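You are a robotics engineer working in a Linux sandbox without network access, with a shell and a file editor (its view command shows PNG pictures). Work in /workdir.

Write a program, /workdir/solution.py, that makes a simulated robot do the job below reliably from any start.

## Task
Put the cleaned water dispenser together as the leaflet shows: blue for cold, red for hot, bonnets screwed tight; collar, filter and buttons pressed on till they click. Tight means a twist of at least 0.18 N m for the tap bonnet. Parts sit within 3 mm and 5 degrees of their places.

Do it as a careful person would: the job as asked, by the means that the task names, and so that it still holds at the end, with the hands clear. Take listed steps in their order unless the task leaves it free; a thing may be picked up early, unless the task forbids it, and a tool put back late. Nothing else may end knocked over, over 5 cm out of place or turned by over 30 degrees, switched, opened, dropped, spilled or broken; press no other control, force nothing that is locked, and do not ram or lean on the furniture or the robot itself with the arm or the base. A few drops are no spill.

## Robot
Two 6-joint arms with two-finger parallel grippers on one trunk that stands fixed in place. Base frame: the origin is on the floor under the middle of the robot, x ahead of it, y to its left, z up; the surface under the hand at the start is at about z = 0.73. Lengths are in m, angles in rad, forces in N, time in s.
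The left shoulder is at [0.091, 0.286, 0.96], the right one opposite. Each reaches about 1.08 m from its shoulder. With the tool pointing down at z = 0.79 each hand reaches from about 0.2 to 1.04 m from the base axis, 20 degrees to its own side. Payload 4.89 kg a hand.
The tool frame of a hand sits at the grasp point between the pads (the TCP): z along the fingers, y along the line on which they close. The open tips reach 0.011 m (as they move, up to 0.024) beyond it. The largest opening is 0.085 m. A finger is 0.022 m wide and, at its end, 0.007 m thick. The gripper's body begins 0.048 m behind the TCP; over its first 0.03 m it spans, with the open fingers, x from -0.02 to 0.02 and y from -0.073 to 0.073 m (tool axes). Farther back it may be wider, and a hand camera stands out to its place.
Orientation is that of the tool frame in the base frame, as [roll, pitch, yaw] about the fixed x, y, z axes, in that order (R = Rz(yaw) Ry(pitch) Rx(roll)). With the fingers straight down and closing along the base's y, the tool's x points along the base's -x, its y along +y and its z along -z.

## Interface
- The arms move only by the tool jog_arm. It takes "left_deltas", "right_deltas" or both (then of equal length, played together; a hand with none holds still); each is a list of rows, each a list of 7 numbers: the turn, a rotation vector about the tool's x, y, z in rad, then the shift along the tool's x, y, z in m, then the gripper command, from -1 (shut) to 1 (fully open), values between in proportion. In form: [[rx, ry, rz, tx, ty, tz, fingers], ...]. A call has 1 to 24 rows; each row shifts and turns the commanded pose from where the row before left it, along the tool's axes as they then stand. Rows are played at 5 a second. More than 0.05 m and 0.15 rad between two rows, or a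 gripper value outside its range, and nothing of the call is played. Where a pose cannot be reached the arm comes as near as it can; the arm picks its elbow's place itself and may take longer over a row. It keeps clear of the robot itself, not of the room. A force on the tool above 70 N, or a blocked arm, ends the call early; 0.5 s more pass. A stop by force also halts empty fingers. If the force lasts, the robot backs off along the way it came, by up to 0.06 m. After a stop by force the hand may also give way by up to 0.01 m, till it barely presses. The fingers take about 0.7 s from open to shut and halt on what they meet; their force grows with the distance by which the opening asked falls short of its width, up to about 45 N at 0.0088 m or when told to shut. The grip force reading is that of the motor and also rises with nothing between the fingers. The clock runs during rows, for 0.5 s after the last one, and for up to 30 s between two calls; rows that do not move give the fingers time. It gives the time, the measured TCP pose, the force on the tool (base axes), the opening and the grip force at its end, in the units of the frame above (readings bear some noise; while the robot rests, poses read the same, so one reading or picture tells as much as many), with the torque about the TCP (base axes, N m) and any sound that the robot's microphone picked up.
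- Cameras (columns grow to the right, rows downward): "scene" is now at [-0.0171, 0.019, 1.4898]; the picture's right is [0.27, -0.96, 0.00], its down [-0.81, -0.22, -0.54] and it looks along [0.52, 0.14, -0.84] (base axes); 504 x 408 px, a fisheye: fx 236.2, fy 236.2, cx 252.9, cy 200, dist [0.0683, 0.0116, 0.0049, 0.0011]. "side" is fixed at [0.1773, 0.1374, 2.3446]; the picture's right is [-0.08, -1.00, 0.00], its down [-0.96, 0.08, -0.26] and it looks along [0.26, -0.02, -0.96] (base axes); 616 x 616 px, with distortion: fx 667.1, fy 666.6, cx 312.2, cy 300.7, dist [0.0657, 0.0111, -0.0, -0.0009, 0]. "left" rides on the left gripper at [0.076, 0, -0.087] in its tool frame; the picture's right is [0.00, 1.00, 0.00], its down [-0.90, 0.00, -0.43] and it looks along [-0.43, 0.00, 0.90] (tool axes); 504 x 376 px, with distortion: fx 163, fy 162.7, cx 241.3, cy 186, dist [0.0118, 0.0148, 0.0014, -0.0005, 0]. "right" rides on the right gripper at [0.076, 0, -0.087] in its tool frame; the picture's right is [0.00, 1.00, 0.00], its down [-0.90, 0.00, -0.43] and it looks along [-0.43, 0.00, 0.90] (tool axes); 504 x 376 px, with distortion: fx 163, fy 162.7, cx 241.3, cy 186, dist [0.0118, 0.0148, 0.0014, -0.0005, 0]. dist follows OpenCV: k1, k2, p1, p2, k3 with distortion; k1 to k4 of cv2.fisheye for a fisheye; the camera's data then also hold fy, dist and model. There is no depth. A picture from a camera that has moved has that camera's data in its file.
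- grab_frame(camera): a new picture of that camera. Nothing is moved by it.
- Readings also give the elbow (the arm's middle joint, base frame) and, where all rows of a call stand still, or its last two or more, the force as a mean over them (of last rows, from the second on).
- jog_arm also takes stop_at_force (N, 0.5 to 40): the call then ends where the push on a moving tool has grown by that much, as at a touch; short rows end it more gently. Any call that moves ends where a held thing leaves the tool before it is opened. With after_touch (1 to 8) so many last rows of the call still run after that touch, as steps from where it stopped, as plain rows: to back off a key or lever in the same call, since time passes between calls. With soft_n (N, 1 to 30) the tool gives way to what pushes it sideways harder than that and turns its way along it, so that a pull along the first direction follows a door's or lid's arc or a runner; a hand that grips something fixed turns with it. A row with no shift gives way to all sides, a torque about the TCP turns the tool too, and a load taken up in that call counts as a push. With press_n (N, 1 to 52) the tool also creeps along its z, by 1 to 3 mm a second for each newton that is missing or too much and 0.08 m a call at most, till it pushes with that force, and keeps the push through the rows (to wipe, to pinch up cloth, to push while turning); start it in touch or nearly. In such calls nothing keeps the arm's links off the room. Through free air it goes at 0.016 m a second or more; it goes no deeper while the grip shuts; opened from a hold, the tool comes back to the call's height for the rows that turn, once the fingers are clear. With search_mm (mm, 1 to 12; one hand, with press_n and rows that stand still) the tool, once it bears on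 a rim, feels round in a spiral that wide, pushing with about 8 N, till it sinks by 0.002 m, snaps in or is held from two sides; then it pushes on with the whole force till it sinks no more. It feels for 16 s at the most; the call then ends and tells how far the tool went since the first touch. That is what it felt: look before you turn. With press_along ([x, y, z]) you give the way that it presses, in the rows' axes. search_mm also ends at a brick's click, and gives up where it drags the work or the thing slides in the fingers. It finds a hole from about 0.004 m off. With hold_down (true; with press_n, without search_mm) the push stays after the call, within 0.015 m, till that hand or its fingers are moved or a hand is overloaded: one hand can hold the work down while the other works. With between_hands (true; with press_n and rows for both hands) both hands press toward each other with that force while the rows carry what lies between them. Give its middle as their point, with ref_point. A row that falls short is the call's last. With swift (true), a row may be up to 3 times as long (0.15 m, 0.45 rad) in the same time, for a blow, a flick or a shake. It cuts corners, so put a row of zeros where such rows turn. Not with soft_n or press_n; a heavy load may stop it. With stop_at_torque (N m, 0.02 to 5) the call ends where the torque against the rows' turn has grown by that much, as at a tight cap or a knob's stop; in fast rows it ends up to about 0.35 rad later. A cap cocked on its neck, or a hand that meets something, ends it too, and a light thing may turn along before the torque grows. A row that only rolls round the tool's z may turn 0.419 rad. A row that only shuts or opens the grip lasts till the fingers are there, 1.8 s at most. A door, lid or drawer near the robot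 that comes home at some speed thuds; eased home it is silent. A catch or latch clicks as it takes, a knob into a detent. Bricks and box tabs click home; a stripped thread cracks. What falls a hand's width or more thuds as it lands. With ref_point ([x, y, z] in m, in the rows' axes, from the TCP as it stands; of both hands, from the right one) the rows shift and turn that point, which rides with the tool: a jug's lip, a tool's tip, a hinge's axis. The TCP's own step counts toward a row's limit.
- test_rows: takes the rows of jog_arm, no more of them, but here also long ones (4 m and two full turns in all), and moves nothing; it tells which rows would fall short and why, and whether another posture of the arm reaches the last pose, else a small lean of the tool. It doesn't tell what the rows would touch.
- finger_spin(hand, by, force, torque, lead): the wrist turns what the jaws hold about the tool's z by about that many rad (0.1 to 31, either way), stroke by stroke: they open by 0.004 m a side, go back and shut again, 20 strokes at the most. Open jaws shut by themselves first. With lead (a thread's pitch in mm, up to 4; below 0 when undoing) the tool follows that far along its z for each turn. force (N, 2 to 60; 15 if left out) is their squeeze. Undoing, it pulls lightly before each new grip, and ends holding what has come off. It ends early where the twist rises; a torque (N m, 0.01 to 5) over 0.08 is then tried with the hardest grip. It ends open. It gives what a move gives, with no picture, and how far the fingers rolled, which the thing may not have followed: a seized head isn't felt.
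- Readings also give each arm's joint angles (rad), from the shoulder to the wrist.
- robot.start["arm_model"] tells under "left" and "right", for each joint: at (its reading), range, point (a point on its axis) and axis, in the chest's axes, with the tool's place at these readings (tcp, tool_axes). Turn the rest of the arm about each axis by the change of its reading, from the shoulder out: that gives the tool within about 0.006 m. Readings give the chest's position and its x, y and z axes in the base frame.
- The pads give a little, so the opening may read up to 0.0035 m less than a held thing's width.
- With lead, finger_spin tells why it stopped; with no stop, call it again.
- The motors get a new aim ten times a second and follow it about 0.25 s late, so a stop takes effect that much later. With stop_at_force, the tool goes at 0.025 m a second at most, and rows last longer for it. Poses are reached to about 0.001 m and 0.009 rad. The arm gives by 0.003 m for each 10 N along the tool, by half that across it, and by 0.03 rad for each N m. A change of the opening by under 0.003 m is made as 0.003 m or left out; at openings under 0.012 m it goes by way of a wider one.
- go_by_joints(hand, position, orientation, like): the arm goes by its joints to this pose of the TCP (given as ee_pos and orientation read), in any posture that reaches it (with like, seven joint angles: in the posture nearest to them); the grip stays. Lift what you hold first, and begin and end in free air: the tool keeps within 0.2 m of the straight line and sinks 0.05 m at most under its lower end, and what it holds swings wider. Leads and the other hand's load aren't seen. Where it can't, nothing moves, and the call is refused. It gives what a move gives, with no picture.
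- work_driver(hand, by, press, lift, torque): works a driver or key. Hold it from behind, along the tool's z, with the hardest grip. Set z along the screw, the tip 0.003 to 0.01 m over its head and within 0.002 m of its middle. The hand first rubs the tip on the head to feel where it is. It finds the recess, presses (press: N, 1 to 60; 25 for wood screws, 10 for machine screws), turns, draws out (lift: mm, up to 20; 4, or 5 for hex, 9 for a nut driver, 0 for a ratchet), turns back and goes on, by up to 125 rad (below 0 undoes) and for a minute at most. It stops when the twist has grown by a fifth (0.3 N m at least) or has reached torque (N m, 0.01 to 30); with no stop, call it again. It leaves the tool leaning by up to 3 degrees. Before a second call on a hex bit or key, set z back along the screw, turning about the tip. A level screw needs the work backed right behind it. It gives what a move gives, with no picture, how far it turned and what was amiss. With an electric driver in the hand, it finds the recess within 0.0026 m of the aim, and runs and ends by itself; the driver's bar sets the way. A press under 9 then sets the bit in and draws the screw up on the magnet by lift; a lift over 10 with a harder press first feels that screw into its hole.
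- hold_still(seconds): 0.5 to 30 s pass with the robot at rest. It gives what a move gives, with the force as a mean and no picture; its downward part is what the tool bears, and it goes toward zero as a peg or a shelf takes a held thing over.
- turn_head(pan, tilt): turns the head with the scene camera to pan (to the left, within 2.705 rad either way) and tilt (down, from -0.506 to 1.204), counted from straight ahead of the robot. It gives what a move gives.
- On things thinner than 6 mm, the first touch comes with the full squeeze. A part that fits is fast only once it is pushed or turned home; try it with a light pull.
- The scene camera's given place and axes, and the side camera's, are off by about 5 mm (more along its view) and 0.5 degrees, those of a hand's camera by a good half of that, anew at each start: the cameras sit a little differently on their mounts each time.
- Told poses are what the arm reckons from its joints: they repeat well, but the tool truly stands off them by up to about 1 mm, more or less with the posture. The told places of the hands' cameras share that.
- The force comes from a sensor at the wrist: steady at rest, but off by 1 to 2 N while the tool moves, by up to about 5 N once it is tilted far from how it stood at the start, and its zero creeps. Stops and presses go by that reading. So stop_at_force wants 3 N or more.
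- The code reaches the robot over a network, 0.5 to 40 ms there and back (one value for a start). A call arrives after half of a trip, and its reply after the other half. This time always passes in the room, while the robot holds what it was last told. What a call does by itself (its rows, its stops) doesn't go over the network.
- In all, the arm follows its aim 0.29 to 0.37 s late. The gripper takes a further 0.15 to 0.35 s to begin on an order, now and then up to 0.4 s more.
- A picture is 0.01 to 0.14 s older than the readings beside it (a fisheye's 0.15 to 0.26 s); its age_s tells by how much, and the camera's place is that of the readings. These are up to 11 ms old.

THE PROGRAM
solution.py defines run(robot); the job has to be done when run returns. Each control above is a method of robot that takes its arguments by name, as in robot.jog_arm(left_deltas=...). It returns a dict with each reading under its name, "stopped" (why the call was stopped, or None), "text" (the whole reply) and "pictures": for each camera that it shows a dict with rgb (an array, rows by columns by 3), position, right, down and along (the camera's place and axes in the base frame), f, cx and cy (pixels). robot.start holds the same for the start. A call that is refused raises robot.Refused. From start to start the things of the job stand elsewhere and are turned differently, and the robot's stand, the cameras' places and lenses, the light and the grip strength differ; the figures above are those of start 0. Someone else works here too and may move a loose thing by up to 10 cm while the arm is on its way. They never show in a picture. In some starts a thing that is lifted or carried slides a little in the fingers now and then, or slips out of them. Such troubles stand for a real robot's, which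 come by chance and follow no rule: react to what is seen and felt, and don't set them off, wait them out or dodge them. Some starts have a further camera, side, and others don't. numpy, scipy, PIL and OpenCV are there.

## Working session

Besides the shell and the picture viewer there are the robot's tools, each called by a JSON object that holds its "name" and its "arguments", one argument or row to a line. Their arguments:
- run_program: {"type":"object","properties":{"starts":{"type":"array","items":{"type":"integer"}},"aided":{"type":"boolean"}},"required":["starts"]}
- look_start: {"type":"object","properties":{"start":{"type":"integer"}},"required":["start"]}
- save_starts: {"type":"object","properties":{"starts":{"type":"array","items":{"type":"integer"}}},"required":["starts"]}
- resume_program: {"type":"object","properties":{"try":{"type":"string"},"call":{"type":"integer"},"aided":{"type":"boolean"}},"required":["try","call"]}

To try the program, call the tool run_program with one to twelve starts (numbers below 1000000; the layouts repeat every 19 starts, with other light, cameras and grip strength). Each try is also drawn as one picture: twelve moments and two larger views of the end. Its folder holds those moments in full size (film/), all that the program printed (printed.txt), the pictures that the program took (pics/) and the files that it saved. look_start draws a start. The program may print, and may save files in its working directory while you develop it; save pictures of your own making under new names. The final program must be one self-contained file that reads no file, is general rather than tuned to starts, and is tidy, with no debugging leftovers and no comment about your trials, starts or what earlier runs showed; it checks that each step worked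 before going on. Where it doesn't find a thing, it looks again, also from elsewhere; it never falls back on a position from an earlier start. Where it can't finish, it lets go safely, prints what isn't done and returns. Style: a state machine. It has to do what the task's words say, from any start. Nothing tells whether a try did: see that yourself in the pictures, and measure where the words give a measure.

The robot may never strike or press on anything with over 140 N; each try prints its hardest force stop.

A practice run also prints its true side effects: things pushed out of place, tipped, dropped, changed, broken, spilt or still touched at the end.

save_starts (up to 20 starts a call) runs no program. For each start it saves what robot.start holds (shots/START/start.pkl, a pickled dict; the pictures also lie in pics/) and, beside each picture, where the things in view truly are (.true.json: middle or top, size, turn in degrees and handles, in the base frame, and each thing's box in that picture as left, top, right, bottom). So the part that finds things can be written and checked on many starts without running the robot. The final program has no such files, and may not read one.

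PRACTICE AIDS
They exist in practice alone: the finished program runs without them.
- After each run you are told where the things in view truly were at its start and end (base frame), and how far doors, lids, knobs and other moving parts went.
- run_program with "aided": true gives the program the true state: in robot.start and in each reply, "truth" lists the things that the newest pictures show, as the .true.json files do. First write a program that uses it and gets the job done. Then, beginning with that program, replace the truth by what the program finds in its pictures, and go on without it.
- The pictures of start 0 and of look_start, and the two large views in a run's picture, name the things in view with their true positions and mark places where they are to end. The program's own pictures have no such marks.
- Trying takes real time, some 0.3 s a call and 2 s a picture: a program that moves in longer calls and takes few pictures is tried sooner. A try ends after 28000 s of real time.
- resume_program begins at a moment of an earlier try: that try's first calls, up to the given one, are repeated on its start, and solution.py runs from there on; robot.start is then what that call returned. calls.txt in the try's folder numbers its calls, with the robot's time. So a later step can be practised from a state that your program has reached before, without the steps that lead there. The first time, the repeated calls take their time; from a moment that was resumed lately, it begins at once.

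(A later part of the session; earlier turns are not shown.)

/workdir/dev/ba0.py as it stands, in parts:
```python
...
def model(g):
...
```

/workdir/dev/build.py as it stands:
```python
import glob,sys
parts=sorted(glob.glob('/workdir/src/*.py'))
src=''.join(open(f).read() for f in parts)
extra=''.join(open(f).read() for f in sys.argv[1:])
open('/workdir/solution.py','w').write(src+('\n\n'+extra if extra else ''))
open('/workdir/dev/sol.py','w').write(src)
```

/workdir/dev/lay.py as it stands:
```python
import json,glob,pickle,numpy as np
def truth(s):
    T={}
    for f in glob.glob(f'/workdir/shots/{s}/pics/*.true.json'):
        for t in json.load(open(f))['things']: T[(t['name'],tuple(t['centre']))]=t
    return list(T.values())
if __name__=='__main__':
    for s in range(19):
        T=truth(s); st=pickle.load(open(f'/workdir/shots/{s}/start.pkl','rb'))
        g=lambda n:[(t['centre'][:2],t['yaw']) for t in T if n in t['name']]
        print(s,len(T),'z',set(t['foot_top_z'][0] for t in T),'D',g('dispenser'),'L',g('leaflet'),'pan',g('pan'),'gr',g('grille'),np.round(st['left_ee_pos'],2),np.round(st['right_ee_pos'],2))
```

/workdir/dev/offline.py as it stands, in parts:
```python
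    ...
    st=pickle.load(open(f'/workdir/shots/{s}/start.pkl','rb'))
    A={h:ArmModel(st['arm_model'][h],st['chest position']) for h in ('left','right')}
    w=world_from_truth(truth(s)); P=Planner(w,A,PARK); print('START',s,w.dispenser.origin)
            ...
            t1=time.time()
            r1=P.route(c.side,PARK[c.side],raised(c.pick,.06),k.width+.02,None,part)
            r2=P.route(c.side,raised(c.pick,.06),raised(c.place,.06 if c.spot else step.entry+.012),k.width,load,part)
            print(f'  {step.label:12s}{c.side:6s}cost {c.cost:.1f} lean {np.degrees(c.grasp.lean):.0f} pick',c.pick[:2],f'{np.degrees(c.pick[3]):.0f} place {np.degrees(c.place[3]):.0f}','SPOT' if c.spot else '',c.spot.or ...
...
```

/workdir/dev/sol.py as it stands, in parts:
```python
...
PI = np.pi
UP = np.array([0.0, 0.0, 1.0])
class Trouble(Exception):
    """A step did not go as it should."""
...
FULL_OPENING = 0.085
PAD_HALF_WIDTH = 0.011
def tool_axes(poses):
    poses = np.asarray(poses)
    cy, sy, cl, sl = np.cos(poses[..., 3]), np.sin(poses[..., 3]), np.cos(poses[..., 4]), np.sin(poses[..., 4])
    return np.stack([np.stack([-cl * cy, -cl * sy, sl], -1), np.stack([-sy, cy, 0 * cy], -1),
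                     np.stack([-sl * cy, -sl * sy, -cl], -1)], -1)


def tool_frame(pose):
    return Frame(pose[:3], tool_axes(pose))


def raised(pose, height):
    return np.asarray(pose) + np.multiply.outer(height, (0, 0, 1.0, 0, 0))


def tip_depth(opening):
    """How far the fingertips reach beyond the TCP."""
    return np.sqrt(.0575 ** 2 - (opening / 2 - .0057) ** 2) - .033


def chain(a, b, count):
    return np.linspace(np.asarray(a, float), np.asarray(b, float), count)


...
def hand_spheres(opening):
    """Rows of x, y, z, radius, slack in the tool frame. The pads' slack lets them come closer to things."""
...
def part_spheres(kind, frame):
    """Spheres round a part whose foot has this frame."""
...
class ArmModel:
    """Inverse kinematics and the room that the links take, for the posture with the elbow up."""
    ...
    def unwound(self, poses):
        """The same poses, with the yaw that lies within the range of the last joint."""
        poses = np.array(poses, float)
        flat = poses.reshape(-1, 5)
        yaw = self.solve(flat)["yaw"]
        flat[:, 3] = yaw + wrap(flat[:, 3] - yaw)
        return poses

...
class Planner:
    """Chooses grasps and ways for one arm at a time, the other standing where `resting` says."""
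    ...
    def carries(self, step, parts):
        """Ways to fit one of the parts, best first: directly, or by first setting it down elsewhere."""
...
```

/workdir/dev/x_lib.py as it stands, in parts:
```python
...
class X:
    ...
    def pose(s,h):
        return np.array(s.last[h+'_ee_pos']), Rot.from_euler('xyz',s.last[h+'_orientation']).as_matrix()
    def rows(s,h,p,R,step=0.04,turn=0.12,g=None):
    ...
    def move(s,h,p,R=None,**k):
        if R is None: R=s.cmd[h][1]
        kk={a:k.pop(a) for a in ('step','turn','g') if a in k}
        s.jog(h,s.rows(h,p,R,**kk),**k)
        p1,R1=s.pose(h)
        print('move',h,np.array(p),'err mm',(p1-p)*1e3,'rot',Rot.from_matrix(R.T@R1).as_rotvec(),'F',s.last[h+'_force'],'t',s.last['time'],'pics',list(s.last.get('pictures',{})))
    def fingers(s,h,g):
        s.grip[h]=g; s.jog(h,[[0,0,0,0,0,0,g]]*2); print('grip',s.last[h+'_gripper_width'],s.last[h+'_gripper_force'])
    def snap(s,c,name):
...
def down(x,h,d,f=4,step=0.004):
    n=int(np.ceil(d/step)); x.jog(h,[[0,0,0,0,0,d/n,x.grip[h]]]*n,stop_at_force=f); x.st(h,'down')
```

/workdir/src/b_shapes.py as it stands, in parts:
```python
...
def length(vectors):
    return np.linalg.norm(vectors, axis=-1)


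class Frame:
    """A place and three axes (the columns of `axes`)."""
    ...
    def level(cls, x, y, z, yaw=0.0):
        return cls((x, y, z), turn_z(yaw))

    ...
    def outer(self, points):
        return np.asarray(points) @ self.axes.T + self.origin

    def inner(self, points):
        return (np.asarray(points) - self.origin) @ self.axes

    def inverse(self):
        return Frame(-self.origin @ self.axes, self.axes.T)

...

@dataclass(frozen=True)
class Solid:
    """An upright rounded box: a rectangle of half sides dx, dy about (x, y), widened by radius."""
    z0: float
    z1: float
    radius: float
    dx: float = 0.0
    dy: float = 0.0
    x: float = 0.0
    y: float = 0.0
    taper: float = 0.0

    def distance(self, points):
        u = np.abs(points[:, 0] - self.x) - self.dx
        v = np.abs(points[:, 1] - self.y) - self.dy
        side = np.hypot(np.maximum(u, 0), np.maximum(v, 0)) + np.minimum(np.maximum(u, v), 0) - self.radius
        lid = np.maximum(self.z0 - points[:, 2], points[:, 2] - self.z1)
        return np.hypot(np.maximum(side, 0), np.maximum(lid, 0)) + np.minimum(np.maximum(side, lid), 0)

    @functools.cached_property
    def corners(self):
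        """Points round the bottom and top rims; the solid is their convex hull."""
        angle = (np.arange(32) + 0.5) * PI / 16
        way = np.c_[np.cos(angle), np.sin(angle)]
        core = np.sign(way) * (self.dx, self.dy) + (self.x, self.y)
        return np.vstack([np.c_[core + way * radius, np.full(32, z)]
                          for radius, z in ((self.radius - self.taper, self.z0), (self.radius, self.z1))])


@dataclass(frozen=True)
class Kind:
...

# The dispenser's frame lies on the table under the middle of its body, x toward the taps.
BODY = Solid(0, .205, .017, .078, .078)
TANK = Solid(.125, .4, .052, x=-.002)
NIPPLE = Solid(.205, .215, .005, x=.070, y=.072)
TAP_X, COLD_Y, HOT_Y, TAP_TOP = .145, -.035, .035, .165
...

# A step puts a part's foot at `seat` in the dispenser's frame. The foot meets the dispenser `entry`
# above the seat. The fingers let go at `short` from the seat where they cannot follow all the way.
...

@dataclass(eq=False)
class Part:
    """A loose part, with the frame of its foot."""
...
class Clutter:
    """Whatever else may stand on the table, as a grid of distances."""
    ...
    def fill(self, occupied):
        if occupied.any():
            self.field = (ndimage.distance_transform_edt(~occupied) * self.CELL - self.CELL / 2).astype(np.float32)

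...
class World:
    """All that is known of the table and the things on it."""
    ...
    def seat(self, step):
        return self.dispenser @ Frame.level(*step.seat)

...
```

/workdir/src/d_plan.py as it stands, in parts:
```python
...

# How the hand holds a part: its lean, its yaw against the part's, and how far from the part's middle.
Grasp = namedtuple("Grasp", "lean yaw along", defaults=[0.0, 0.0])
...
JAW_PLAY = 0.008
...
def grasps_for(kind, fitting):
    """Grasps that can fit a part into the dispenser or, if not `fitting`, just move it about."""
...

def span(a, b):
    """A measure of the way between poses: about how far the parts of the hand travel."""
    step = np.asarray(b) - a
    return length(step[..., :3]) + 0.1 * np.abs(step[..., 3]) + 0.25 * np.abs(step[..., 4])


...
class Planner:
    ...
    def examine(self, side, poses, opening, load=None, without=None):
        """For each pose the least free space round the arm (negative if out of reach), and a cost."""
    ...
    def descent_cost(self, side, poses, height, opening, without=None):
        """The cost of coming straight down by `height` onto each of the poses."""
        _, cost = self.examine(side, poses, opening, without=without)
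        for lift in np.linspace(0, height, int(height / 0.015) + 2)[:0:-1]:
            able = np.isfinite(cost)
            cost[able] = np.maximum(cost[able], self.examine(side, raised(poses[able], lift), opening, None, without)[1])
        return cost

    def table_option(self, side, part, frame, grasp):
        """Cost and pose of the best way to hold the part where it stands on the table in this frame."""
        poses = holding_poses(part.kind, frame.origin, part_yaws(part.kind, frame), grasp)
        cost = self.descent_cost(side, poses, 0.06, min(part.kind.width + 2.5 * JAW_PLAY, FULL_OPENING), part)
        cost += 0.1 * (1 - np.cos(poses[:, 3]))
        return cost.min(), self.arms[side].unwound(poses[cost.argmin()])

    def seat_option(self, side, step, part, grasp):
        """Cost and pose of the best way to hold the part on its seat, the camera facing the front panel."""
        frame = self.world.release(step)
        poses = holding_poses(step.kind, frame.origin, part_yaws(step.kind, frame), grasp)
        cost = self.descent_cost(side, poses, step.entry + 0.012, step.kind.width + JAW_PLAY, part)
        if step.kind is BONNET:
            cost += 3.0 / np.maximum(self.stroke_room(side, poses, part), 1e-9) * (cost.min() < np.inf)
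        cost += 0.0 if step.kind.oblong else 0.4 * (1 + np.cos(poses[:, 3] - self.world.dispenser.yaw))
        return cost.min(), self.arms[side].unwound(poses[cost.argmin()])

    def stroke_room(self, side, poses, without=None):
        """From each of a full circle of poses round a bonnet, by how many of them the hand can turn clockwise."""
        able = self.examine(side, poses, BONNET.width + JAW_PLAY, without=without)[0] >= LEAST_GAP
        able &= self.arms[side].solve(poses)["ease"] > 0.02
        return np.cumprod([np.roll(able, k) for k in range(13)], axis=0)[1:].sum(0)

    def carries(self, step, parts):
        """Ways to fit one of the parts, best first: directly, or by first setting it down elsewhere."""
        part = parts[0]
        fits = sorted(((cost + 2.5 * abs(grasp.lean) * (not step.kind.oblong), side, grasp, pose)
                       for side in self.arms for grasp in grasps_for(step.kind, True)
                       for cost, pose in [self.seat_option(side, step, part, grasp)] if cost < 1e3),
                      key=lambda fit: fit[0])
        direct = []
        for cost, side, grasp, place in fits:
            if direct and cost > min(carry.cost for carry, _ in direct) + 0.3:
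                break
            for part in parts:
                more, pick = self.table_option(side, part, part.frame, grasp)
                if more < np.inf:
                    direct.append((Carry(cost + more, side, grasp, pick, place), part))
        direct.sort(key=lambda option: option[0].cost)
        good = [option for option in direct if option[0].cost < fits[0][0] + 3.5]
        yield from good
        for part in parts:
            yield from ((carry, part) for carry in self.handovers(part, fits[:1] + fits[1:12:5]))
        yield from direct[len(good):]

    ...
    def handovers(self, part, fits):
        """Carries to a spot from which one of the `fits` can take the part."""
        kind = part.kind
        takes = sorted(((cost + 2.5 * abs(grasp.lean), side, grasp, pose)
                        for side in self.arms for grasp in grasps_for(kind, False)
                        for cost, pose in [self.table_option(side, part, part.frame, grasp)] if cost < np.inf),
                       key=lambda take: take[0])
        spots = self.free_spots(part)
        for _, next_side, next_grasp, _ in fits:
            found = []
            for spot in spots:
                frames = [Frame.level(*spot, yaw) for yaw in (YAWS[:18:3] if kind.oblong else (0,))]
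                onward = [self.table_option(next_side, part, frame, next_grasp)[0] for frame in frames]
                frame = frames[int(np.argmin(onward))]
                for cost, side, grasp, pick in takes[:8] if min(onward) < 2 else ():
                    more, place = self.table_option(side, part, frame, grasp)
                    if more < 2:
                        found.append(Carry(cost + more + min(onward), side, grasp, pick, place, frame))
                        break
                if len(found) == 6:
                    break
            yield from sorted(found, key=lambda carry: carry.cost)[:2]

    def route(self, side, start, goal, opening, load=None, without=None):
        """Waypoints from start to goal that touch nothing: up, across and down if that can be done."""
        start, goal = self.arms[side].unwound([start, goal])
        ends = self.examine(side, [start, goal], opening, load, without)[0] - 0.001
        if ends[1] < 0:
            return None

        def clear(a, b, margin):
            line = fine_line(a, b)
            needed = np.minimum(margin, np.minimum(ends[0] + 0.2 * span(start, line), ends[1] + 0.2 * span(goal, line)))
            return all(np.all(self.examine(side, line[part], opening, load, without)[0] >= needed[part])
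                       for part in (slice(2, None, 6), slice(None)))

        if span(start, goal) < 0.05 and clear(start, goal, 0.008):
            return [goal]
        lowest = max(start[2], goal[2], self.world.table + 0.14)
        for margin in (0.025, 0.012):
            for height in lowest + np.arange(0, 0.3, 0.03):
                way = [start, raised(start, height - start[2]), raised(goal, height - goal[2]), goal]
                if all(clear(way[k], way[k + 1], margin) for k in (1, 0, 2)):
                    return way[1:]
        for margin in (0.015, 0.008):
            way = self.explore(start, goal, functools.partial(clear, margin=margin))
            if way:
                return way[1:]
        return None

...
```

```bash
cd /workdir/dev; (timeout 570 python offline.py 1 2 3 5 6 7 8 9 > ../tmp/o1.txt &  timeout 570 python offline.py 10 11 12 13 14 15 16 17 18 > ../tmp/o2.txt; wait); cat ../tmp/o1.txt ../tmp/o2.txt | awk '/START|NONE|None|missing|SPOT/ || /grille|pan/ || ($0 !~ /lean (0|10|-10) /)' | cut -c1-140
```

```text
START 1 [0.615 0.05  0.73 ]
  drip pan    left  cost 2.1 lean 60 pick [0.428 0.374] -103 place 90   routes 3 3 t 0.2 0.8
  grille      right cost 2.1 lean 55 pick [ 0.53  -0.366] -15 place 165   routes 3 4 t 1.3 2.1
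START 2 [0.515 0.    0.73 ]
  drip pan    left  cost 4.0 lean 65 pick [0.422 0.379] -0 place -90   routes 3 4 t 0.1 0.9
  grille      right cost 1.7 lean 65 pick [ 0.377 -0.263] -44 place 142   routes 3 5 t 1.1 5.7
START 3 [ 0.735 -0.05   0.73 ]
  hot valve   right cost 1.8 lean -20 pick [ 0.647 -0.198] 87 place 80   routes 3 3 t 0.5 0.1
  cold bonnet left  cost 4.0 lean -20 pick [0.902 0.158] 5 place 0   routes 1 3 t 0.4 0.2
  hot bonnet  left  cost 3.0 lean 20 pick [0.809 0.117] 23 place -160   routes 1 3 t 0.3 0.2
  hot button  left  cost 1.6 lean 20 pick [0.859 0.086] 107 place -170   routes 2 4 t 0.3 0.4
  drip pan    right cost 2.1 lean -45 pick [ 0.823 -0.418] -71 place 90   routes 3 2 t 0.2 0.4
  NONE grille [0.887 0.299 0.73 ]
START 5 [ 0.685 -0.1    0.73 ]
  cold button right cost 1.6 lean -20 pick [ 0.763 -0.239] 85 place 130   routes 3 3 t 0.5 0.2
  hot button  right cost 2.2 lean -30 pick [0.596 0.027] -37 place 110   routes 2 3 t 0.5 0.8
  drip pan    right cost 2.1 lean -40 pick [ 0.804 -0.521] 59 place 90   routes 3 2 t 0.1 0.5
  NONE grille [0.858 0.15  0.73 ]
START 6 [ 0.615 -0.1    0.73 ]
  drip pan    right cost 1.9 lean 55 pick [0.479 0.165] 105 place -90   routes 2 5 t 0.1 0.8
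  grille      right cost 2.1 lean 65 pick [ 0.574 -0.298] -21 place 135   routes 1 7 t 1.3 4.4
START 7 [0.615 0.    0.73 ]
  missing filter
  drip pan    left  cost 2.1 lean 55 pick [0.506 0.246] 90 place 90   routes 3 2 t 0.2 0.6
  grille      right cost 1.9 lean 65 pick [ 0.443 -0.228] -51 place 142   routes 3 3 t 0.8 1.0
START 8 [0.615 0.1   0.73 ]
  missing hot spring
  drip pan    left  cost 3.1 lean -40 pick [0.457 0.543] -106 place -90   routes 1 2 t 0.1 0.4
  grille      right cost 1.5 lean 55 pick [ 0.429 -0.153] -22 place 165   routes 3 3 t 1.1 0.8
START 9 [0.615 0.1   0.73 ]
  hot spring  left  cost 1.5 lean -20 pick [0.633 0.248] -76 place 10   routes 3 3 t 0.7 0.0
  drip pan    left  cost 2.5 lean 60 pick [0.403 0.388] 100 place 90   routes 3 2 t 0.1 0.3
  grille      right cost 1.5 lean 55 pick [ 0.43  -0.165] -15 place 165   routes 3 3 t 0.9 0.7
START 10 [ 0.565 -0.05   0.73 ]
  drip pan    right cost 2.5 lean -40 pick [0.41  0.207] -52 place -90   routes 1 3 t 0.1 0.5
  grille      right cost 1.8 lean 65 pick [ 0.421 -0.267] -34 place 142   routes 3 4 t 0.8 0.9
START 11 [0.715 0.1   0.73 ]
  filter      right cost 1.6 lean -30 pick [0.94  0.021] 46 place -0   routes 2 3 t 0.6 0.2
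  cold spring left  cost 2.0 lean -30 pick [0.739 0.228] -83 place 10   routes 1 3 t 1.2 0.3
  hot spring  right cost 3.6 lean -40 pick [0.852 0.032] 115 place -10   routes 2 4 t 0.7 0.4
  drip pan    left  cost 1.4 lean 55 pick [0.634 0.445] -33 place 90   routes 1 2 t 0.2 0.8
  grille      right cost 1.7 lean 55 pick [ 0.532 -0.252] -34 place 165   routes 3 4 t 1.2 1.4
START 12 [ 0.715 -0.05   0.73 ]
  hot bonnet  right cost 1.6 lean -20 pick [ 0.748 -0.2  ] 65 place 20   routes 3 3 t 0.7 0.0
  drip pan    left  cost 2.4 lean -40 pick [0.733 0.189] -53 place -90   routes 3 3 t 0.1 0.7
  grille      right cost 1.8 lean 65 pick [ 0.651 -0.344] -37 place 142   routes 1 3 t 0.8 1.7
START 13 [0.735 0.05  0.73 ]
  filter      left  cost 1.6 lean -20 pick [0.598 0.133] 14 place -130   routes 3 3 t 0.4 0.2
  hot valve   left  cost 2.5 lean 20 pick [0.579 0.009] 115 place -160   routes 2 3 t 0.5 0.5
  cold spring right cost 1.5 lean 20 pick [ 0.717 -0.294] 1 place 170   routes 1 3 t 0.3 0.1
  hot spring  right cost 2.1 lean 20 pick [ 0.925 -0.303] -96 place -130   routes 1 3 t 0.3 0.1
  hot bonnet  left  cost 2.6 lean -40 pick [0.964 0.093] -83 place -70 SPOT [0.7 0.3] routes 2 3 t 0.7 0.2
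  cold button right cost 1.4 lean 20 pick [ 0.921 -0.225] -91 place 170   routes 1 3 t 0.3 0.3
  drip pan    right cost 0.4 lean 0 pick [ 0.807 -0.155] -23 place -0 SPOT [0.5  0.25] routes 1 3 t 0.8 0.2
  drip pan    left  cost 1.4 lean 55 pick [0.558 0.25 ] 0 place 90   routes 3 4 t 0.1 0.9
  NONE grille [0.845 0.388 0.73 ]
START 14 [0.765 0.    0.73 ]
  filter      right cost 1.2 lean -20 pick [ 0.797 -0.145] 68 place -0   routes 3 3 t 0.5 0.2
  drip pan    left  cost 1.7 lean 55 pick [0.564 0.282] 105 place 90   routes 3 1 t 0.2 0.3
  grille      right cost 1.8 lean 65 pick [ 0.668 -0.299] -10 place 142   routes 1 3 t 0.8 1.0
START 15 [0.665 0.    0.73 ]
  cold button left  cost 1.6 lean -20 pick [0.738 0.134] -85 place 0   routes 1 2 t 0.6 0.7
  drip pan    left  cost 2.4 lean 60 pick [0.457 0.38 ] 110 place 90   routes 3 2 t 0.2 0.6
  grille      right cost 1.6 lean 65 pick [ 0.46  -0.349] -29 place 150   routes 3 4 t 0.9 1.1
START 16 [0.565 0.05  0.73 ]
  cold valve  right cost 1.2 lean -20 pick [0.437 0.176] -34 place 10   routes 3 3 t 1.3 0.3
  hot valve   left  cost 1.3 lean -20 pick [ 0.487 -0.091] 93 place 10   routes 3 3 t 1.3 0.1
  hot spring  left  cost 1.5 lean -20 pick [0.632 0.201] -69 place 10   routes 3 3 t 1.0 0.0
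  drip pan    left  cost 2.4 lean 60 pick [0.481 0.383] 89 place 90   routes 3 3 t 0.2 1.2
  grille      right cost 1.7 lean 65 pick [ 0.376 -0.261] -15 place 150   routes 3 4 t 1.5 1.4
START 17 [0.615 0.    0.73 ]
  cold valve  right cost 1.7 lean -30 pick [ 0.742 -0.105] 135 place -0   routes 1 3 t 1.2 0.3
  drip pan    left  cost 1.9 lean 55 pick [0.484 0.275] 62 place 90   routes 3 3 t 0.1 1.0
  grille      right cost 1.9 lean 65 pick [ 0.537 -0.385] 53 place 142   routes 3 3 t 1.6 2.7
START 18 [ 0.715 -0.05   0.73 ]
  missing filter
  drip pan    left  cost 1.9 lean -45 pick [0.511 0.271] 93 place -90   routes 3 4 t 0.2 1.9
  grille      right cost 1.7 lean 65 pick [ 0.563 -0.33 ] -23 place 142   routes 1 3 t 1.4 1.0
```

```bash
cd /workdir/src; python - <<'EOF'
s=open('b_shapes.py').read()
a=s.index('@dataclass(frozen=True)\nclass Kind'); b=s.index("# The dispenser's frame")
s=s[:a]+'''@dataclass(frozen=True)
class Kind:
    """A sort of part, standing on its foot. The fingers take it `width` wide, their tips at `tips`."""
    name: str
    solids: tuple
    width: float
    tips: float
    oblong: bool = False

    @property
    def height(self):
        return max(s.z1 for s in self.solids)

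    @property
    def radius(self):
        return max(np.hypot(s.dx, s.dy) + s.radius for s in self.solids)


BAFFLE = Kind("baffle", (Solid(0, .031, .013), Solid(.031, .034, .05), Solid(.034, .052, .007)), .014, .037)
COLLAR = Kind("collar", (Solid(0, .018, .0515, taper=.0065), Solid(.018, .03, .062), Solid(.03, .056, .010)),
              .020, .034)
FILTER = Kind("filter", (Solid(0, .026, .012),), .024, .007)
VALVE = Kind("valve", (Solid(0, .012, .009), Solid(.012, .058, .0035)), .007, .040)
SPRING = Kind("spring", (Solid(0, .024, .007),), .014, .012)
BONNET = Kind("bonnet", (Solid(0, .020, .018),), .036, .004)
BUTTON = Kind("button", (Solid(0, .016, .012),), .024, .003)
PAN = Kind("pan", (Solid(0, .024, .003, .026, .072),), .058, .008, oblong=True)
GRILLE = Kind("grille", (Solid(0, .009, .0005, .0245, .07), Solid(.009, .023, .007)), .014, .011, oblong=True)

'''+s[b:]
a=s.index("# A step puts"); b=s.index("@dataclass(eq=False)\nclass Part")
s=s[:a]+'''# A step puts a part's foot at `seat` in the dispenser's frame. On its way down, the foot can first meet
# something at the height `meet`. The fingers let go at `short` from the seat if they cannot follow there.
Step = namedtuple("Step", "label kind colour seat meet short", defaults=[(0, 0, 0)])
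STEPS = (
    Step("baffle", BAFFLE, "blue", (TANK.x, 0, .130), .205),
    Step("collar", COLLAR, "grey", (TANK.x, 0, .187), .205),
    Step("filter", FILTER, "green", (NIPPLE.x, NIPPLE.y, .205), .215),
    Step("cold valve", VALVE, "blue", (TAP_X, COLD_Y, .132), .165),
    Step("hot valve", VALVE, "red", (TAP_X, HOT_Y, .132), .165),
    Step("cold spring", SPRING, "grey", (TAP_X, COLD_Y, .146), .190, (0, 0, .009)),
    Step("hot spring", SPRING, "grey", (TAP_X, HOT_Y, .146), .190, (0, 0, .009)),
    Step("cold bonnet", BONNET, "dark", (TAP_X, COLD_Y, .1545), .190),
    Step("hot bonnet", BONNET, "dark", (TAP_X, HOT_Y, .1545), .190),
    Step("cold button", BUTTON, "blue", (TAP_X, COLD_Y, .181), .190),
    Step("hot button", BUTTON, "red", (TAP_X, HOT_Y, .181), .190),
    Step("drip pan", PAN, "dark", (.144, 0, .004), .016),
    Step("grille", GRILLE, "grey", (.144, 0, .019), .028, (.016, 0, .009)),
)


def standoff(step):
    """How far above the place of release a part is lined up."""
    return step.meet + 0.008 - step.seat[2] - step.short[2]


'''+s[b:]
open('b_shapes.py','w').write(s)

s=open('d_plan.py').read()
a=s.index("# How the hand holds"); b=s.index("def span(")
s=s[:a]+'''# How the hand holds a part: the width between the pads, the height of the tips over the foot, the lean,
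# and the hand's yaw and place in the part's frame.
Grasp = namedtuple("Grasp", "width tips lean yaw x y", defaults=[0.0, 0.0, 0.0])
# One carry: the hand takes the part at `pick` and sets it down at `place`, on the seat or on `spot`.
Carry = namedtuple("Carry", "cost side grasp pick place spot", defaults=[None])

LEAST_GAP = 0.003
YAWS = np.arange(36) * PI / 18
LEANS = np.radians([0, -10, 10, -20, 20, -30, 30, -40, 40])
STEEP_LEANS = np.radians([45, 50, 55, 60, 65, -35, -40, -45])
TRUNK = Solid(0, .82, 0, .17, .58, x=.02)


def taking_width(grasp):
    return min(grasp.width + 0.02, FULL_OPENING)


def leaving_width(grasp):
    return max(grasp.width + 0.008, 0.014)


def holding_poses(foot, yaws, grasp):
    """Poses in which the pads hold a part that stands at `foot`, one for each of the part's yaws."""
    yaws = np.asarray(yaws, float)
    poses = np.stack(np.broadcast_arrays(0.0, 0.0, 0.0, yaws + grasp.yaw, grasp.lean), -1)
    touch = np.array([-0.014 * grasp.lean, 0, tip_depth(grasp.width)])
    height = grasp.tips + (touch[0] + PAD_HALF_WIDTH * np.sign(grasp.lean)) * np.sin(grasp.lean)
    aside = (grasp.x + 1j * grasp.y) * np.exp(1j * yaws)
    poses[..., :3] = foot + np.stack([aside.real, aside.imag, height + 0 * yaws], -1) - tool_axes(poses) @ touch
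    return poses


def part_yaws(kind, frame):
    """The yaws that a part in this frame may as well be said to have."""
    return frame.yaw + (np.array([0, PI]) if kind.oblong else YAWS)


def moving_grasps(kind):
    """Grasps from above, by the part's middle."""
    yaws = (PI / 2,) if kind is PAN else YAWS[:18:3] if kind is GRILLE else (0.0,)
    return [Grasp(kind.width, kind.tips, lean, yaw) for lean in LEANS for yaw in yaws]


def fitting_grasps(kind):
    """Pan and grille go under the taps, so they are held near one end: the pan by its front wall."""
    if not kind.oblong:
        return moving_grasps(kind)
    width, tips, x = (.0025, .010, .0277) if kind is PAN else (.05, .002, 0.0)
    return [Grasp(width, tips, lean, end * np.sign(lean) * PI / 2, x, end * y)
            for lean in STEEP_LEANS for end in (-1, 1) for y in (.04, .05)]


'''+s[b:]
s=s.replace("holding_poses(part.kind, frame.origin,","holding_poses(frame.origin,").replace("holding_poses(step.kind, frame.origin,","holding_poses(frame.origin,")
s=s.replace("min(part.kind.width + 2.5 * JAW_PLAY, FULL_OPENING)","taking_width(grasp)").replace("step.entry + 0.012, step.kind.width + JAW_PLAY","standoff(step), leaving_width(grasp)")
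s=s.replace("BONNET.width + JAW_PLAY","leaving_width(BONNET)").replace("grasps_for(step.kind, True)","fitting_grasps(step.kind)").replace("grasps_for(kind, False)","moving_grasps(kind)")
s=s.replace('''    def route(self''','''    def nudges(self, contact, travel):
        """Side and first pose, best first, for shut fingers to push `contact` toward the dispenser's body."""
        front, options = self.world.dispenser.axes[:, 0], []
        pads = hand_spheres(0.0)[:, :4]
        for side, arm in self.arms.items():
            poses = np.vstack([holding_poses(contact, YAWS, Grasp(0, 0, lean)) for lean in STEEP_LEANS])
            centres = np.einsum("nij,mj->nmi", tool_axes(poses), pads[:, :3]) + poses[:, None, :3] - contact
            lead = np.where(centres[..., 2] - pads[:, 3] < 0.007, pads[:, 3] - centres @ front, -1.0)
            first = centres[np.arange(len(poses)), lead.argmax(1)] * (1, 1, 0)
            poses[:, :3] += np.outer(lead.max(1), front) - first + np.outer(first @ front, front)
            for aside in (0.0, -0.015, 0.015, -0.03, 0.03):
                moved = poses + np.r_[aside * self.world.dispenser.axes[:, 1], 0, 0]
                cost = self.descent_cost(side, moved, 0.02, 0.0) + 60 * abs(aside)
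                cost += self.examine(side, moved - np.r_[travel * front, 0, 0], 0.0)[1]
                options += [(cost[i], side, arm.unwound(moved[i])) for i in np.argsort(cost)[:2] if cost[i] < np.inf]
        return [(side, pose) for _, side, pose in sorted(options, key=lambda option: option[0])]

    def route(self''')
open('d_plan.py','w').write(s)
EOF
cat > e_motion.py <<'EOF'


# ------------------------------------------------------------------------------------------------
# Moving the hands
# ------------------------------------------------------------------------------------------------

class Link:
    """Calls the robot, and keeps its latest readings and the sounds that it has heard."""

    def __init__(self, robot):
        self.robot, self.reply, self.sounds = robot, robot.start, []

    def call(self, control, **arguments):
        try:
            self.reply = getattr(self.robot, control)(**arguments)
        except self.robot.Refused as refusal:
            raise Trouble(f"{control} was refused: {refusal}")
        self.sounds += [line for line in self.reply["text"].splitlines() if line.startswith("heard")]
        return self.reply

    def picture(self, camera):
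        return self.robot.grab_frame(camera=camera)["pictures"][camera]


class Hand:
    """One arm with its gripper. Every move starts from the measured pose."""

    def __init__(self, link, side):
        self.link, self.side = link, side
        self.model = ArmModel(link.reply["arm_model"][side], link.reply["chest position"])
        self.fingers = 2 * min(self.width / FULL_OPENING, 1.0) - 1

    def reading(self, name):
        return np.array(self.link.reply[f"{self.side}_{name}"], float)

    @property
    def width(self):
        return float(self.reading("gripper_width"))

    @property
    def frame(self):
        return Frame(self.reading("ee_pos"), Rotation.from_euler("xyz", self.reading("orientation")).as_matrix())

    @property
    def pose(self):
        frame = self.frame
        return self.model.unwound([*frame.origin, frame.yaw, np.arctan2(frame.axes[2, 0], -frame.axes[2, 2])])

    def rows(self, frames):
        steps = (a.inverse() @ b for a, b in zip([self.frame] + frames, frames))
        return [[*Rotation.from_matrix(step.axes).as_rotvec().tolist(), *step.origin.tolist(), float(self.fingers)]
                for step in steps]

    def play(self, rows, **options):
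        """Plays the rows; returns why they were stopped, or None."""
        for first in range(0, len(rows), 24):
            stopped = self.link.call("jog_arm", **{f"{self.side}_deltas": rows[first:first + 24]}, **options)["stopped"]
            if stopped:
                return stopped
        return None

    def still(self, count):
        return [[0.0] * 6 + [float(self.fingers)]] * count

    def trace(self, waypoints, stride):
        """Tool frames along straight lines through the waypoints, `stride` apart at most."""
        frames, last = [], self.pose
        for pose in waypoints:
            count = max(span(last, pose) / stride, np.abs(pose[3:] - last[3:]).sum() / 0.13)
            frames += [tool_frame(p) for p in chain(last, pose, int(count) + 2)[1:]]
            last = pose
        return frames

    def can_follow(self, waypoints):
        frames = self.trace(waypoints, 0.04)
        picked = [frames[k] for k in np.unique(np.linspace(0, len(frames) - 1, 24).round().astype(int))]
        try:
            return "short" not in self.link.robot.test_rows(**{f"{self.side}_deltas": self.rows(picked)})["text"]
        except self.link.robot.Refused:
            return False

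    def move(self, waypoints, stride=0.025):
        """Goes through free air, and comes to rest."""
        stopped = self.play(self.rows(self.trace(waypoints, stride)) + self.still(2))
        if stopped or span(self.pose, waypoints[-1]) > 0.012:
            raise Trouble(f"the {self.side} hand did not get there: {stopped or 'out of reach'}")

    def shift(self, offset, stride=0.01):
        frame, count = self.frame, int(length(offset) / stride) + 1
        return self.rows([Frame(frame.origin + np.multiply(offset, k / count), frame.axes) for k in range(1, count + 1)])

    def rise(self, height):
        stopped = self.play(self.shift(height * UP) + self.still(2))
        if stopped:
            raise Trouble(f"the {self.side} hand could not rise: {stopped}")

    def settle(self, pose, tolerance=0.0003):
        """Comes to the pose finely. The joints have play, so each try ends on the same way down."""
        radial = (pose[:3] - self.model.base) * (1, 1, 0)
        aside = np.r_[np.cross(UP, radial) * 0.002 / length(radial), 0, 0]
        for _ in range(5):
            self.move([raised(pose, 0.007) + aside, raised(pose, 0.004), raised(pose, 0.0015), pose], 0.006)
            if length(self.pose[:2] - pose[:2]) < tolerance:
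                break

    def feel(self, offset, force=4.0, stride=0.003):
        """Moves by the offset unless it meets something on the way; tells whether it did."""
        stopped = self.play(self.shift(offset, stride), stop_at_force=force)
        if stopped and "as was asked" not in stopped:
            raise Trouble(f"the {self.side} hand was stopped: {stopped}")
        return bool(stopped)

    def press(self, force, rows=None, **options):
        """Pushes straight down with this force."""
        return self.play(rows or self.still(5), press_n=force, press_along=(-self.frame.axes[2]).tolist(), **options)

    def open(self, width):
        self.fingers = 2 * width / FULL_OPENING - 1
        self.play(self.still(2))

    def shut(self):
        self.open(0.0)
EOF
cd ..; python dev/build.py; sed -i 's/k.width+.02/taking_width(c.grasp)/; s/step.entry+.012),k.width/standoff(step)),c.grasp.width/' dev/offline.py
cat >> dev/offline.py <<'EOF'
    w.fitted.pop(); t0=time.time(); n=P.nudges(w.dispenser.outer((.144+.016+.025+.005,0,.030)),.024); print('  nudges',len(n),[(s,(p[:3]).round(3),np.degrees(p[3:]).round()) for s,p in n[:2]],time.time()-t0)
EOF
cd dev; timeout 570 python offline.py 0 2 3 4 5 13 | grep "START\|pan\|grille\|nudges" | cut -c1-220
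```

```text
START 0 [0.615 0.1   0.73 ]
  drip pan    left  cost 0.8 lean -40 pick [0.459 0.42 ] -94 place 90   routes 3 5 t 0.4 0.8
  grille      right cost 2.3 lean 55 pick [ 0.586 -0.334] 39 place 90   routes 3 5 t 0.2 0.5
  nudges 20 [('left', array([0.407, 0.094, 0.785]), array([ 40., -45.])), ('right', array([0.409, 0.098, 0.786]), array([-10., -35.]))] 0.9334688186645508
START 2 [0.515 0.    0.73 ]
  drip pan    left  cost 1.8 lean 60 pick [0.425 0.351] 0 place -90   routes 3 5 t 0.3 0.9
  grille      left  cost 3.0 lean 10 pick [ 0.367 -0.254] -67 place 30 SPOT [ 0.55 -0.3 ] routes 2 1 t 1.9 0.3
  grille      right cost 1.9 lean 55 pick [ 0.61 -0.3 ] -0 place 90   routes 1 4 t 0.4 0.7
  nudges 20 [('right', array([0.309, 0.008, 0.785]), array([-50., -45.])), ('left', array([ 0.309, -0.008,  0.785]), array([ 50., -45.]))] 0.8322420120239258
START 3 [ 0.735 -0.05   0.73 ]
  drip pan    right cost 0.8 lean -40 pick [ 0.796 -0.425] -71 place 90   routes 3 3 t 0.5 0.6
  grille      left  cost 0.8 lean 0 pick [0.887 0.299] 14 place 30 SPOT [0.5  0.15] routes 1 3 t 2.2 0.1
  grille      left  cost 1.5 lean 55 pick [0.56 0.15] 0 place 90   routes 1 4 t 0.4 1.1
  nudges 3 [('left', array([ 0.933, -0.006,  0.785]), array([-90., -45.])), ('left', array([ 0.933, -0.007,  0.783]), array([90., 55.]))] 0.5852158069610596
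START 4 [0.785 0.1   0.73 ]
  drip pan    right cost 0.6 lean 0 pick [ 0.834 -0.331] 5 place 60 SPOT [0.5  0.25] routes 1 3 t 1.0 0.3
  drip pan    left  cost 0.7 lean 55 pick [0.555 0.29 ] 60 place 90   routes 3 3 t 0.4 3.4
  grille      left  cost 1.8 lean 55 pick [0.924 0.352] 88 place 90   routes 1 2 t 0.3 0.2
  nudges 2 [('left', array([0.981, 0.14 , 0.785]), array([-80., -45.])), ('left', array([0.987, 0.133, 0.782]), array([100.,  60.]))] 0.27574872970581055
START 5 [ 0.685 -0.1    0.73 ]
  drip pan    right cost 1.1 lean -35 pick [ 0.826 -0.537] 59 place 90   routes 1 2 t 0.3 0.6
  grille      left  cost 0.7 lean 0 pick [0.858 0.15 ] 11 place -30 SPOT [0.55 0.15] routes 1 3 t 1.2 0.1
  grille      left  cost 1.5 lean 55 pick [0.61 0.15] -0 place 90   routes 1 3 t 0.4 0.3
  nudges 7 [('left', array([ 0.883, -0.056,  0.785]), array([-90., -45.])), ('left', array([ 0.885, -0.072,  0.785]), array([-100.,  -45.]))] 0.486682653427124
START 13 [0.735 0.05  0.73 ]
  drip pan    right cost 0.5 lean 0 pick [ 0.807 -0.155] -23 place 90 SPOT [0.5 0.3] routes 1 3 t 1.2 0.8
  drip pan    left  cost 0.5 lean -40 pick [0.472 0.242] 90 place -90   routes 3 4 t 0.3 0.7
  grille      left  cost 0.8 lean 0 pick [0.845 0.388] 7 place -60 SPOT [0.6 0.3] routes 1 3 t 1.1 0.1
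  grille      left  cost 1.6 lean 55 pick [0.652 0.33 ] 30 place 90   routes 1 3 t 0.3 1.0
  nudges 2 [('left', array([0.933, 0.094, 0.785]), array([-90., -45.])), ('left', array([0.933, 0.093, 0.786]), array([-90., -40.]))] 0.3742971420288086
```

```bash
cd /workdir; cat > dev/t_lib.py <<'EOF'
import pickle
np.set_printoptions(precision=4,suppress=True,linewidth=170)
KN={'baffle':BAFFLE,'collar':COLLAR,'filter':FILTER,'valve':VALVE,'spring':SPRING,'bonnet':BONNET,'button':BUTTON,'pan':PAN,'grille':GRILLE}
PARK={'left':np.array([.40,.40,1.22,0,0]),'right':np.array([.40,-.40,1.22,0,0])}
def world_from_truth(T):
    w=World(0.73); w.clutter=Clutter(0.73)
    for t in T:
        n=t['name'].split()[-1]; c=t['centre']; yaw=np.radians(t['yaw'])
        if n=='dispenser':
            a=yaw-PI/2; w.dispenser=Frame.level(c[0]-.045*np.cos(a),c[1]-.045*np.sin(a),0.73,a)
        elif n in KN: w.loose.append(Part(KN[n],'',Frame.level(c[0],c[1],0.73,yaw+PI/2)))
    C=w.clutter; G=np.stack(np.meshgrid(*[np.arange(n) for n in C.SHAPE],indexing='ij'),-1)*C.CELL+C.corner
    occ=np.zeros(C.SHAPE,bool)
    for t in T:
        if t['name']=='leaflet':
            L=Frame.level(*t['centre'][:2],0.73,np.radians(t['yaw'])).inner(G)
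            occ|=(abs(L[...,0])<.215)&(abs(L[...,1])<.1)&(L[...,2]<np.minimum(.272,(L[...,1]+.1)/.16*.265+.02))
    D=w.dispenser.inner(G); occ|=(abs(D[...,0]+.23)<.06)&(abs(D[...,1]-.52)<.11)&(D[...,2]<.05)
    C.fill(occ); top=(abs(D[...,0,0]+.045)<.33)&(abs(D[...,0,1])<.7)
    C.tabletop=ndimage.distance_transform_edt(top)*C.CELL
    y=w.dispenser.origin[1]; w.sides=(min(-.6,y-.7),max(.6,y+.7))
    return w
class T:
    def __init__(s,robot):
        s.robot=robot; s.link=Link(robot); s.hands={h:Hand(s.link,h) for h in ('left','right')}
        s.world=world_from_truth(robot.start['truth'] if 'side' in robot.start['pictures'] else robot.grab_frame(camera='side')['truth'])
        s.P=Planner(s.world,{h:s.hands[h].model for h in s.hands},{h:s.hands[h].pose for h in s.hands})
    def go(s,h,goal,opening,load=None,without=None):
        H=s.hands[h]; r=s.P.route(h,H.pose,goal,opening,load,without)
        print('  route',h,len(r),'can',H.can_follow(r)); H.move(r); s.P.resting[h]=H.pose
    def park(s,h): s.go(h,PARK[h],s.hands[h].width)
    def snap(s,c,name):
        p=s.link.picture(c)
        pickle.dump({'pic':p,'read':{k:v for k,v in s.link.reply.items() if k not in('pictures','truth')}},open(f'{name}.pkl','wb'))
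        cv2.imwrite(f'{name}.png',p['rgb'][...,::-1]); return p
    def tr(s,h,*names):
        for t in s.robot.grab_frame(camera=h)['truth']:
            if any(n in t['name'] for n in names): print('     TRUTH',t['name'],'D',s.world.dispenser.inner(t['centre'])*1e3,t['yaw'],t['tilt'],t['foot_top_z'])
    def st(s,h,tag):
        H=s.hands[h]; print('  ',tag,'D',s.world.dispenser.inner(H.pose[:3])*1e3,np.degrees(H.pose[3:]).round(1),'F',H.reading('force'),'w',H.width,s.link.sounds[-1:])
EOF
cat > dev/t_pan.py <<'EOF'
def run(robot):
    t=T(robot); w=t.world
    for h in t.hands: t.park(h)
    for step in STEPS[-2:]:
        part=[p for p in w.loose if p.kind is step.kind][0]; n=step.kind.name
        for leg in range(2):
            c,_=next(t.P.carries(step,[part])); h=c.side; H=t.hands[h]; print(c)
            H.open(taking_width(c.grasp)); t.go(h,raised(c.pick,.06),H.width,None,part); t.snap(h,f'{n}{leg}_hover')
            H.move([raised(c.pick,.015)]); H.settle(raised(c.pick,.008)); print('  touch',H.feel(-.008*UP)); t.st(h,'at'); print('  err',(H.pose-c.pick)*1e3)
            t.snap(h,f'{n}{leg}_at'); H.shut(); t.st(h,'shut'); t.tr(h,n)
            load=part_spheres(step.kind,H.frame.inverse()@part.frame); H.rise(.06); t.tr(h,n); t.snap(h,f'{n}{leg}_held')
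            up=.02 if c.spot else standoff(step)
            t.go(h,raised(c.place,up+.007),H.width,load,part); H.settle(raised(c.place,up)); t.st(h,'over'); t.tr(h,n); t.snap(h,f'{n}{leg}_over')
            print('  touch',H.feel(-(up+.002)*UP,stride=.002)); t.st(h,'down'); t.tr(h,n)
            H.open(leaving_width(c.grasp)); t.st(h,'open'); t.tr(h,n); H.rise(.02); t.tr(h,n,'disp'); t.snap(h,f'{n}{leg}_done')
            if c.spot: part.frame=c.spot; H.rise(.04)
            else: w.loose.remove(part); w.fitted.append(step)
            t.park(h)
            if not c.spot: break
    w.fitted.pop()
    h,pose=t.P.nudges(w.dispenser.outer((.144+.016+.025+.005,0,.030)),.024)[0]; H=t.hands[h]
    H.shut(); t.go(h,raised(pose,.02),0); H.move([pose],.006); t.st(h,'before'); t.snap(h,'push0')
    for k in range(6):
        print('  touch',H.feel(-.004*w.dispenser.axes[:,0],stride=.001)); t.st(h,'push'); t.tr(h,'grille','pan')
    H.play(H.shift(.01*w.dispenser.axes[:,0])); H.rise(.02); t.snap(h,'push1'); t.tr(h,'grille','pan','disp'); w.fitted.append(STEPS[-1]); t.park(h)
EOF
python dev/build.py dev/t_lib.py dev/t_pan.py
```

```text
(no output)
```

{"name": "run_program", "arguments": {
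  "starts": [0,13],
  "aided": true
}}

```text
start 0: the program ran to its end; ended at 184 s after 105 calls; force stops 0; side effects: none; picture: runs/014_start0/film.png
truly, at the start (base frame, m): tank baffle middle [0.589, 0.503, 0.756], turned -92.0 degrees; tap valve middle [0.462, -0.051, 0.759], turned -124.0 degrees; tap spring middle [0.688, 0.382, 0.742], turned 71.0 degrees; tap valve middle [0.48, 0.249, 0.759], turned 142.0 degrees; tap spring middle [0.615, 0.375, 0.742], turned 70.0 degrees; drip pan middle [0.427, 0.364, 0.742], turned -94.0 degrees; drip grille middle [0.54, -0.372, 0.741], turned 39.0 degrees; bottle collar middle [0.637, -0.22, 0.758], turned -178.0 degrees; air filter middle [0.676, -0.083, 0.743], turned -122.0 degrees; tap bonnet middle [0.784, -0.002, 0.74], turned 23.0 degrees; tap button middle [0.673, 0.274, 0.738], turned 87.0 degrees; tap bonnet middle [0.561, -0.059, 0.74], turned -161.0 degrees; tap button middle [0.47, -0.174, 0.738], turned -146.0 degrees; desk water dispenser middle [0.57, 0.1, 0.837], turned -90.0 degrees; leaflet middle [0.902, 0.471, 0.863], turned -94.0 degrees
truly, at the end (base frame, m): tank baffle middle [0.589, 0.503, 0.756], turned -92.0 degrees; tap valve middle [0.462, -0.051, 0.759], turned -124.0 degrees; tap spring middle [0.688, 0.382, 0.742], turned 71.0 degrees; tap valve middle [0.48, 0.249, 0.759], turned 142.0 degrees; tap spring middle [0.615, 0.375, 0.742], turned 70.0 degrees; drip pan middle [0.468, 0.101, 0.746], turned 88.0 degrees; drip grille middle [0.468, 0.099, 0.765], turned 89.0 degrees; bottle collar middle [0.637, -0.22, 0.758], turned -178.0 degrees; air filter middle [0.676, -0.083, 0.743], turned -122.0 degrees; tap bonnet middle [0.784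, -0.002, 0.74], turned 23.0 degrees; tap button middle [0.673, 0.274, 0.738], turned 87.0 degrees; tap bonnet middle [0.561, -0.059, 0.74], turned -161.0 degrees; tap button middle [0.47, -0.174, 0.738], turned -146.0 degrees
1 435.7  25. ] [38.9 44.9] F [-0.4 -0.3  0. ] w 0.0704 []
  err [ 0.4548  0.309   0.2565 -1.1533 -1.3797]
   shut D [ 30.1 435.5  25.1] [39.  44.8] F [-0.3 -0.2  1.3] w 0.0497 []
     TRUTH drip grille D [ 75. 472.  12.] 39.0 0 [0.73, 0.753]
     TRUTH drip grille D [ 75. 472.  71.] 39.0 0 [0.79, 0.813]
  route right 4 can True
   over D [160.2 -57.2  61.3] [89.9 45. ] F [-5.1  1.3  1.6] w 0.0497 []
     TRUTH drip grille D [160.   1.  48.] 90.0 1 [0.766, 0.79]
  touch True
   down D [160.3 -55.7  59.7] [90.2 45.4] F [-4.   1.2 -1.9] w 0.0497 []
     TRUTH drip grille D [160.   2.  47.] 90.0 1 [0.765, 0.789]
   open D [160.8 -55.7  59.7] [90.5 45.5] F [-2.8 -0.3 -1.4] w 0.058 []
     TRUTH drip grille D [160.   2.  39.] 91.0 0 [0.758, 0.781]
     TRUTH drip grille D [160.   1.  39.] 90.0 0 [0.758, 0.781]
     TRUTH desk water dispenser D [ 45.  -0. 107.] -90.0 0 [0.73, 0.945]
  route right 3 can True
  route left 3 can True
   before D [207.2   6.   54.7] [ 39.9 -45. ] F [ 1.5 -0.8  0. ] w 0.0 []
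  touch False
   push D [203.9   6.   55. ] [ 39.8 -45. ] F [ 1.6 -0.4 -0.2] w 0.0 []
     TRUTH drip pan D [147.  -1.  16.] 88.0 0 [0.734, 0.758]
     TRUTH drip grille D [160.   1.  39.] 90.0 0 [0.758, 0.781]
  touch False
   push D [199.9   5.7  55.1] [ 39.8 -45. ] F [ 1.2 -0.8 -0.4] w 0.0 []
     TRUTH drip pan D [147.  -1.  16.] 88.0 0 [0.734, 0.758]
     TRUTH drip grille D [160.   1.  39.] 90.0 0 [0.758, 0.781]
  touch False
   push D [196.5   6.6  55. ] [ 39.8 -45. ] F [ 0.7 -0.7 -0.3] w 0.0 []
     TRUTH drip pan D [147.  -1.  16.] 88.0 0 [0.734, 0.758]
     TRUTH drip grille D [158.   1.  39.] 90.0 0 [0.758, 0.781]
  touch False
   push D [192.6   6.4  54.6] [ 39.8 -45. ] F [ 1.  -0.5  0.3] w 0.0 []
     TRUTH drip pan D [147.  -1.  16.] 88.0 0 [0.734, 0.758]
     TRUTH drip grille D [153.   1.  39.] 90.0 0 [0.758, 0.781]
  touch False
   push D [189.1   6.4  54.5] [ 39.8 -45. ] F [ 1.  -0.6 -0.2] w 0.0 []
     TRUTH drip pan D [147.  -1.  16.] 88.0 0 [0.734, 0.758]
     TRUTH drip grille D [150.   1.  39.] 90.0 0 [0.758, 0.781]
  touch False
   push D [185.3   6.2  54.7] [ 39.8 -45. ] F [ 1.2 -0.3 -0.3] w 0.0 []
     TRUTH drip pan D [147.  -1.  16.] 88.0 0 [0.734, 0.758]
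     TRUTH drip grille D [147.   1.  35.] 89.0 4 [0.749, 0.781]
     TRUTH drip pan D [147.  -1.  16.] 88.0 0 [0.734, 0.758]
     TRUTH drip grille D [147.   1.  35.] 89.0 4 [0.749, 0.781]
     TRUTH desk water dispenser D [ 45.  -0. 107.] -90.0 0 [0.73, 0.945]
  route left 3 can True

start 13: the program crashed; ended at 30 s after 17 calls; force stops 0; side effects: none; picture: runs/014_start13/film.png
truly, at the start (base frame, m): tank baffle middle [0.81, -0.297, 0.756], turned -29.0 degrees; tap valve middle [0.719, 0.245, 0.759], turned -164.0 degrees; tap spring middle [0.925, -0.299, 0.742], turned 134.0 degrees; tap valve middle [0.581, 0.006, 0.759], turned 135.0 degrees; tap spring middle [0.713, -0.294, 0.742], turned -79.0 degrees; drip pan middle [0.807, -0.155, 0.742], turned 157.0 degrees; drip grille middle [0.845, 0.388, 0.741], turned 97.0 degrees; bottle collar middle [0.623, 0.368, 0.758], turned 57.0 degrees; air filter middle [0.602, 0.134, 0.743], turned -136.0 degrees; tap bonnet middle [0.92, 0.253, 0.74], turned -110.0 degrees; tap button middle [0.921, -0.221, 0.738], turned 129.0 degrees; tap bonnet middle [0.965, 0.086, 0.74], turned 57.0 degrees; tap button middle [0.797, 0.267, 0.738], turned 159.0 degrees; leaflet middle [0.488, -0.239, 0.863], turned 89.0 degrees; desk water dispenser middle [0.78, 0.05, 0.837], turned 90.0 degrees; pack of surface wipes middle [0.4, 0.53, 0.756], turned 98.0 degrees
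truly, at the end (base frame, m): tank baffle middle [0.81, -0.297, 0.756], turned -29.0 degrees; tap valve middle [0.719, 0.245, 0.759], turned -164.0 degrees; tap spring middle [0.925, -0.299, 0.742], turned 134.0 degrees; tap valve middle [0.581, 0.006, 0.759], turned 135.0 degrees; tap spring middle [0.713, -0.294, 0.742], turned -79.0 degrees; drip pan middle [0.808, -0.153, 0.742], turned 159.0 degrees; drip grille middle [0.845, 0.388, 0.741], turned 97.0 degrees; bottle collar middle [0.623, 0.368, 0.758], turned 57.0 degrees; air filter middle [0.602, 0.134, 0.743], turned -136.0 degrees; tap bonnet middle [0.92, 0.253, 0.74], turned -110.0 degrees; tap button middle [0.921, -0.221, 0.738], turned 129.0 degrees; tap bonnet middle [0.965, 0.086, 0.74], turned 57.0 degrees; tap button middle [0.797, 0.267, 0.738], turned 159.0 degrees; desk water dispenser middle [0.78, 0.05, 0.837], turned 90.0 degrees; leaflet middle [0.488, -0.239, 0.863], turned 89.0 degrees
  route left 3 can True
  route right 3 can True
Carry(cost=np.float64(0.547991893729167), side='right', grasp=Grasp(width=0.058, tips=0.008, lean=np.float64(0.0), yaw=1.5707963267948966, x=0.0, y=0.0), pick=array([ 0.807 , -0.155 ,  0.7576, -0.4014,  0.    ]), place=array([0.5   , 0.3   , 0.7576, 1.5708, 0.    ]), spot=<<run_path>.Frame object at 0x7f7219f82930>)
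  route right 1 can True
  touch False
   at D [  72.  -205.2   27.7] [-23.2   0.2] F [0.  0.  0.4] w 0.0784 []
  err [ 0.     -0.2     0.1323 -4.1621  3.    ]
   shut D [  71.9 -205.3   27.8] [-23.    0.2] F [-0.3  0.   0.3] w 0.058 []
     TRUTH drip pan D [  72. -205.   12.] 157.0 0 [0.73, 0.754]
Traceback (most recent call last):
  File "solution.py", line 830, in run
    load=part_spheres(step.kind,H.frame.inverse()@part.frame); H.rise(.06); t.tr(h,n); t.snap(h,f'{n}{leg}_held')
                                                               ~~~~~~^^^^^
  File "solution.py", line 750, in rise
    raise Trouble(f"the {self.side} hand could not rise: {stopped}")
<run_path>.Trouble: the right hand could not rise: stopped in row 9 (right hand): the held thing left the tool; the commanded pose is now the measured one
```

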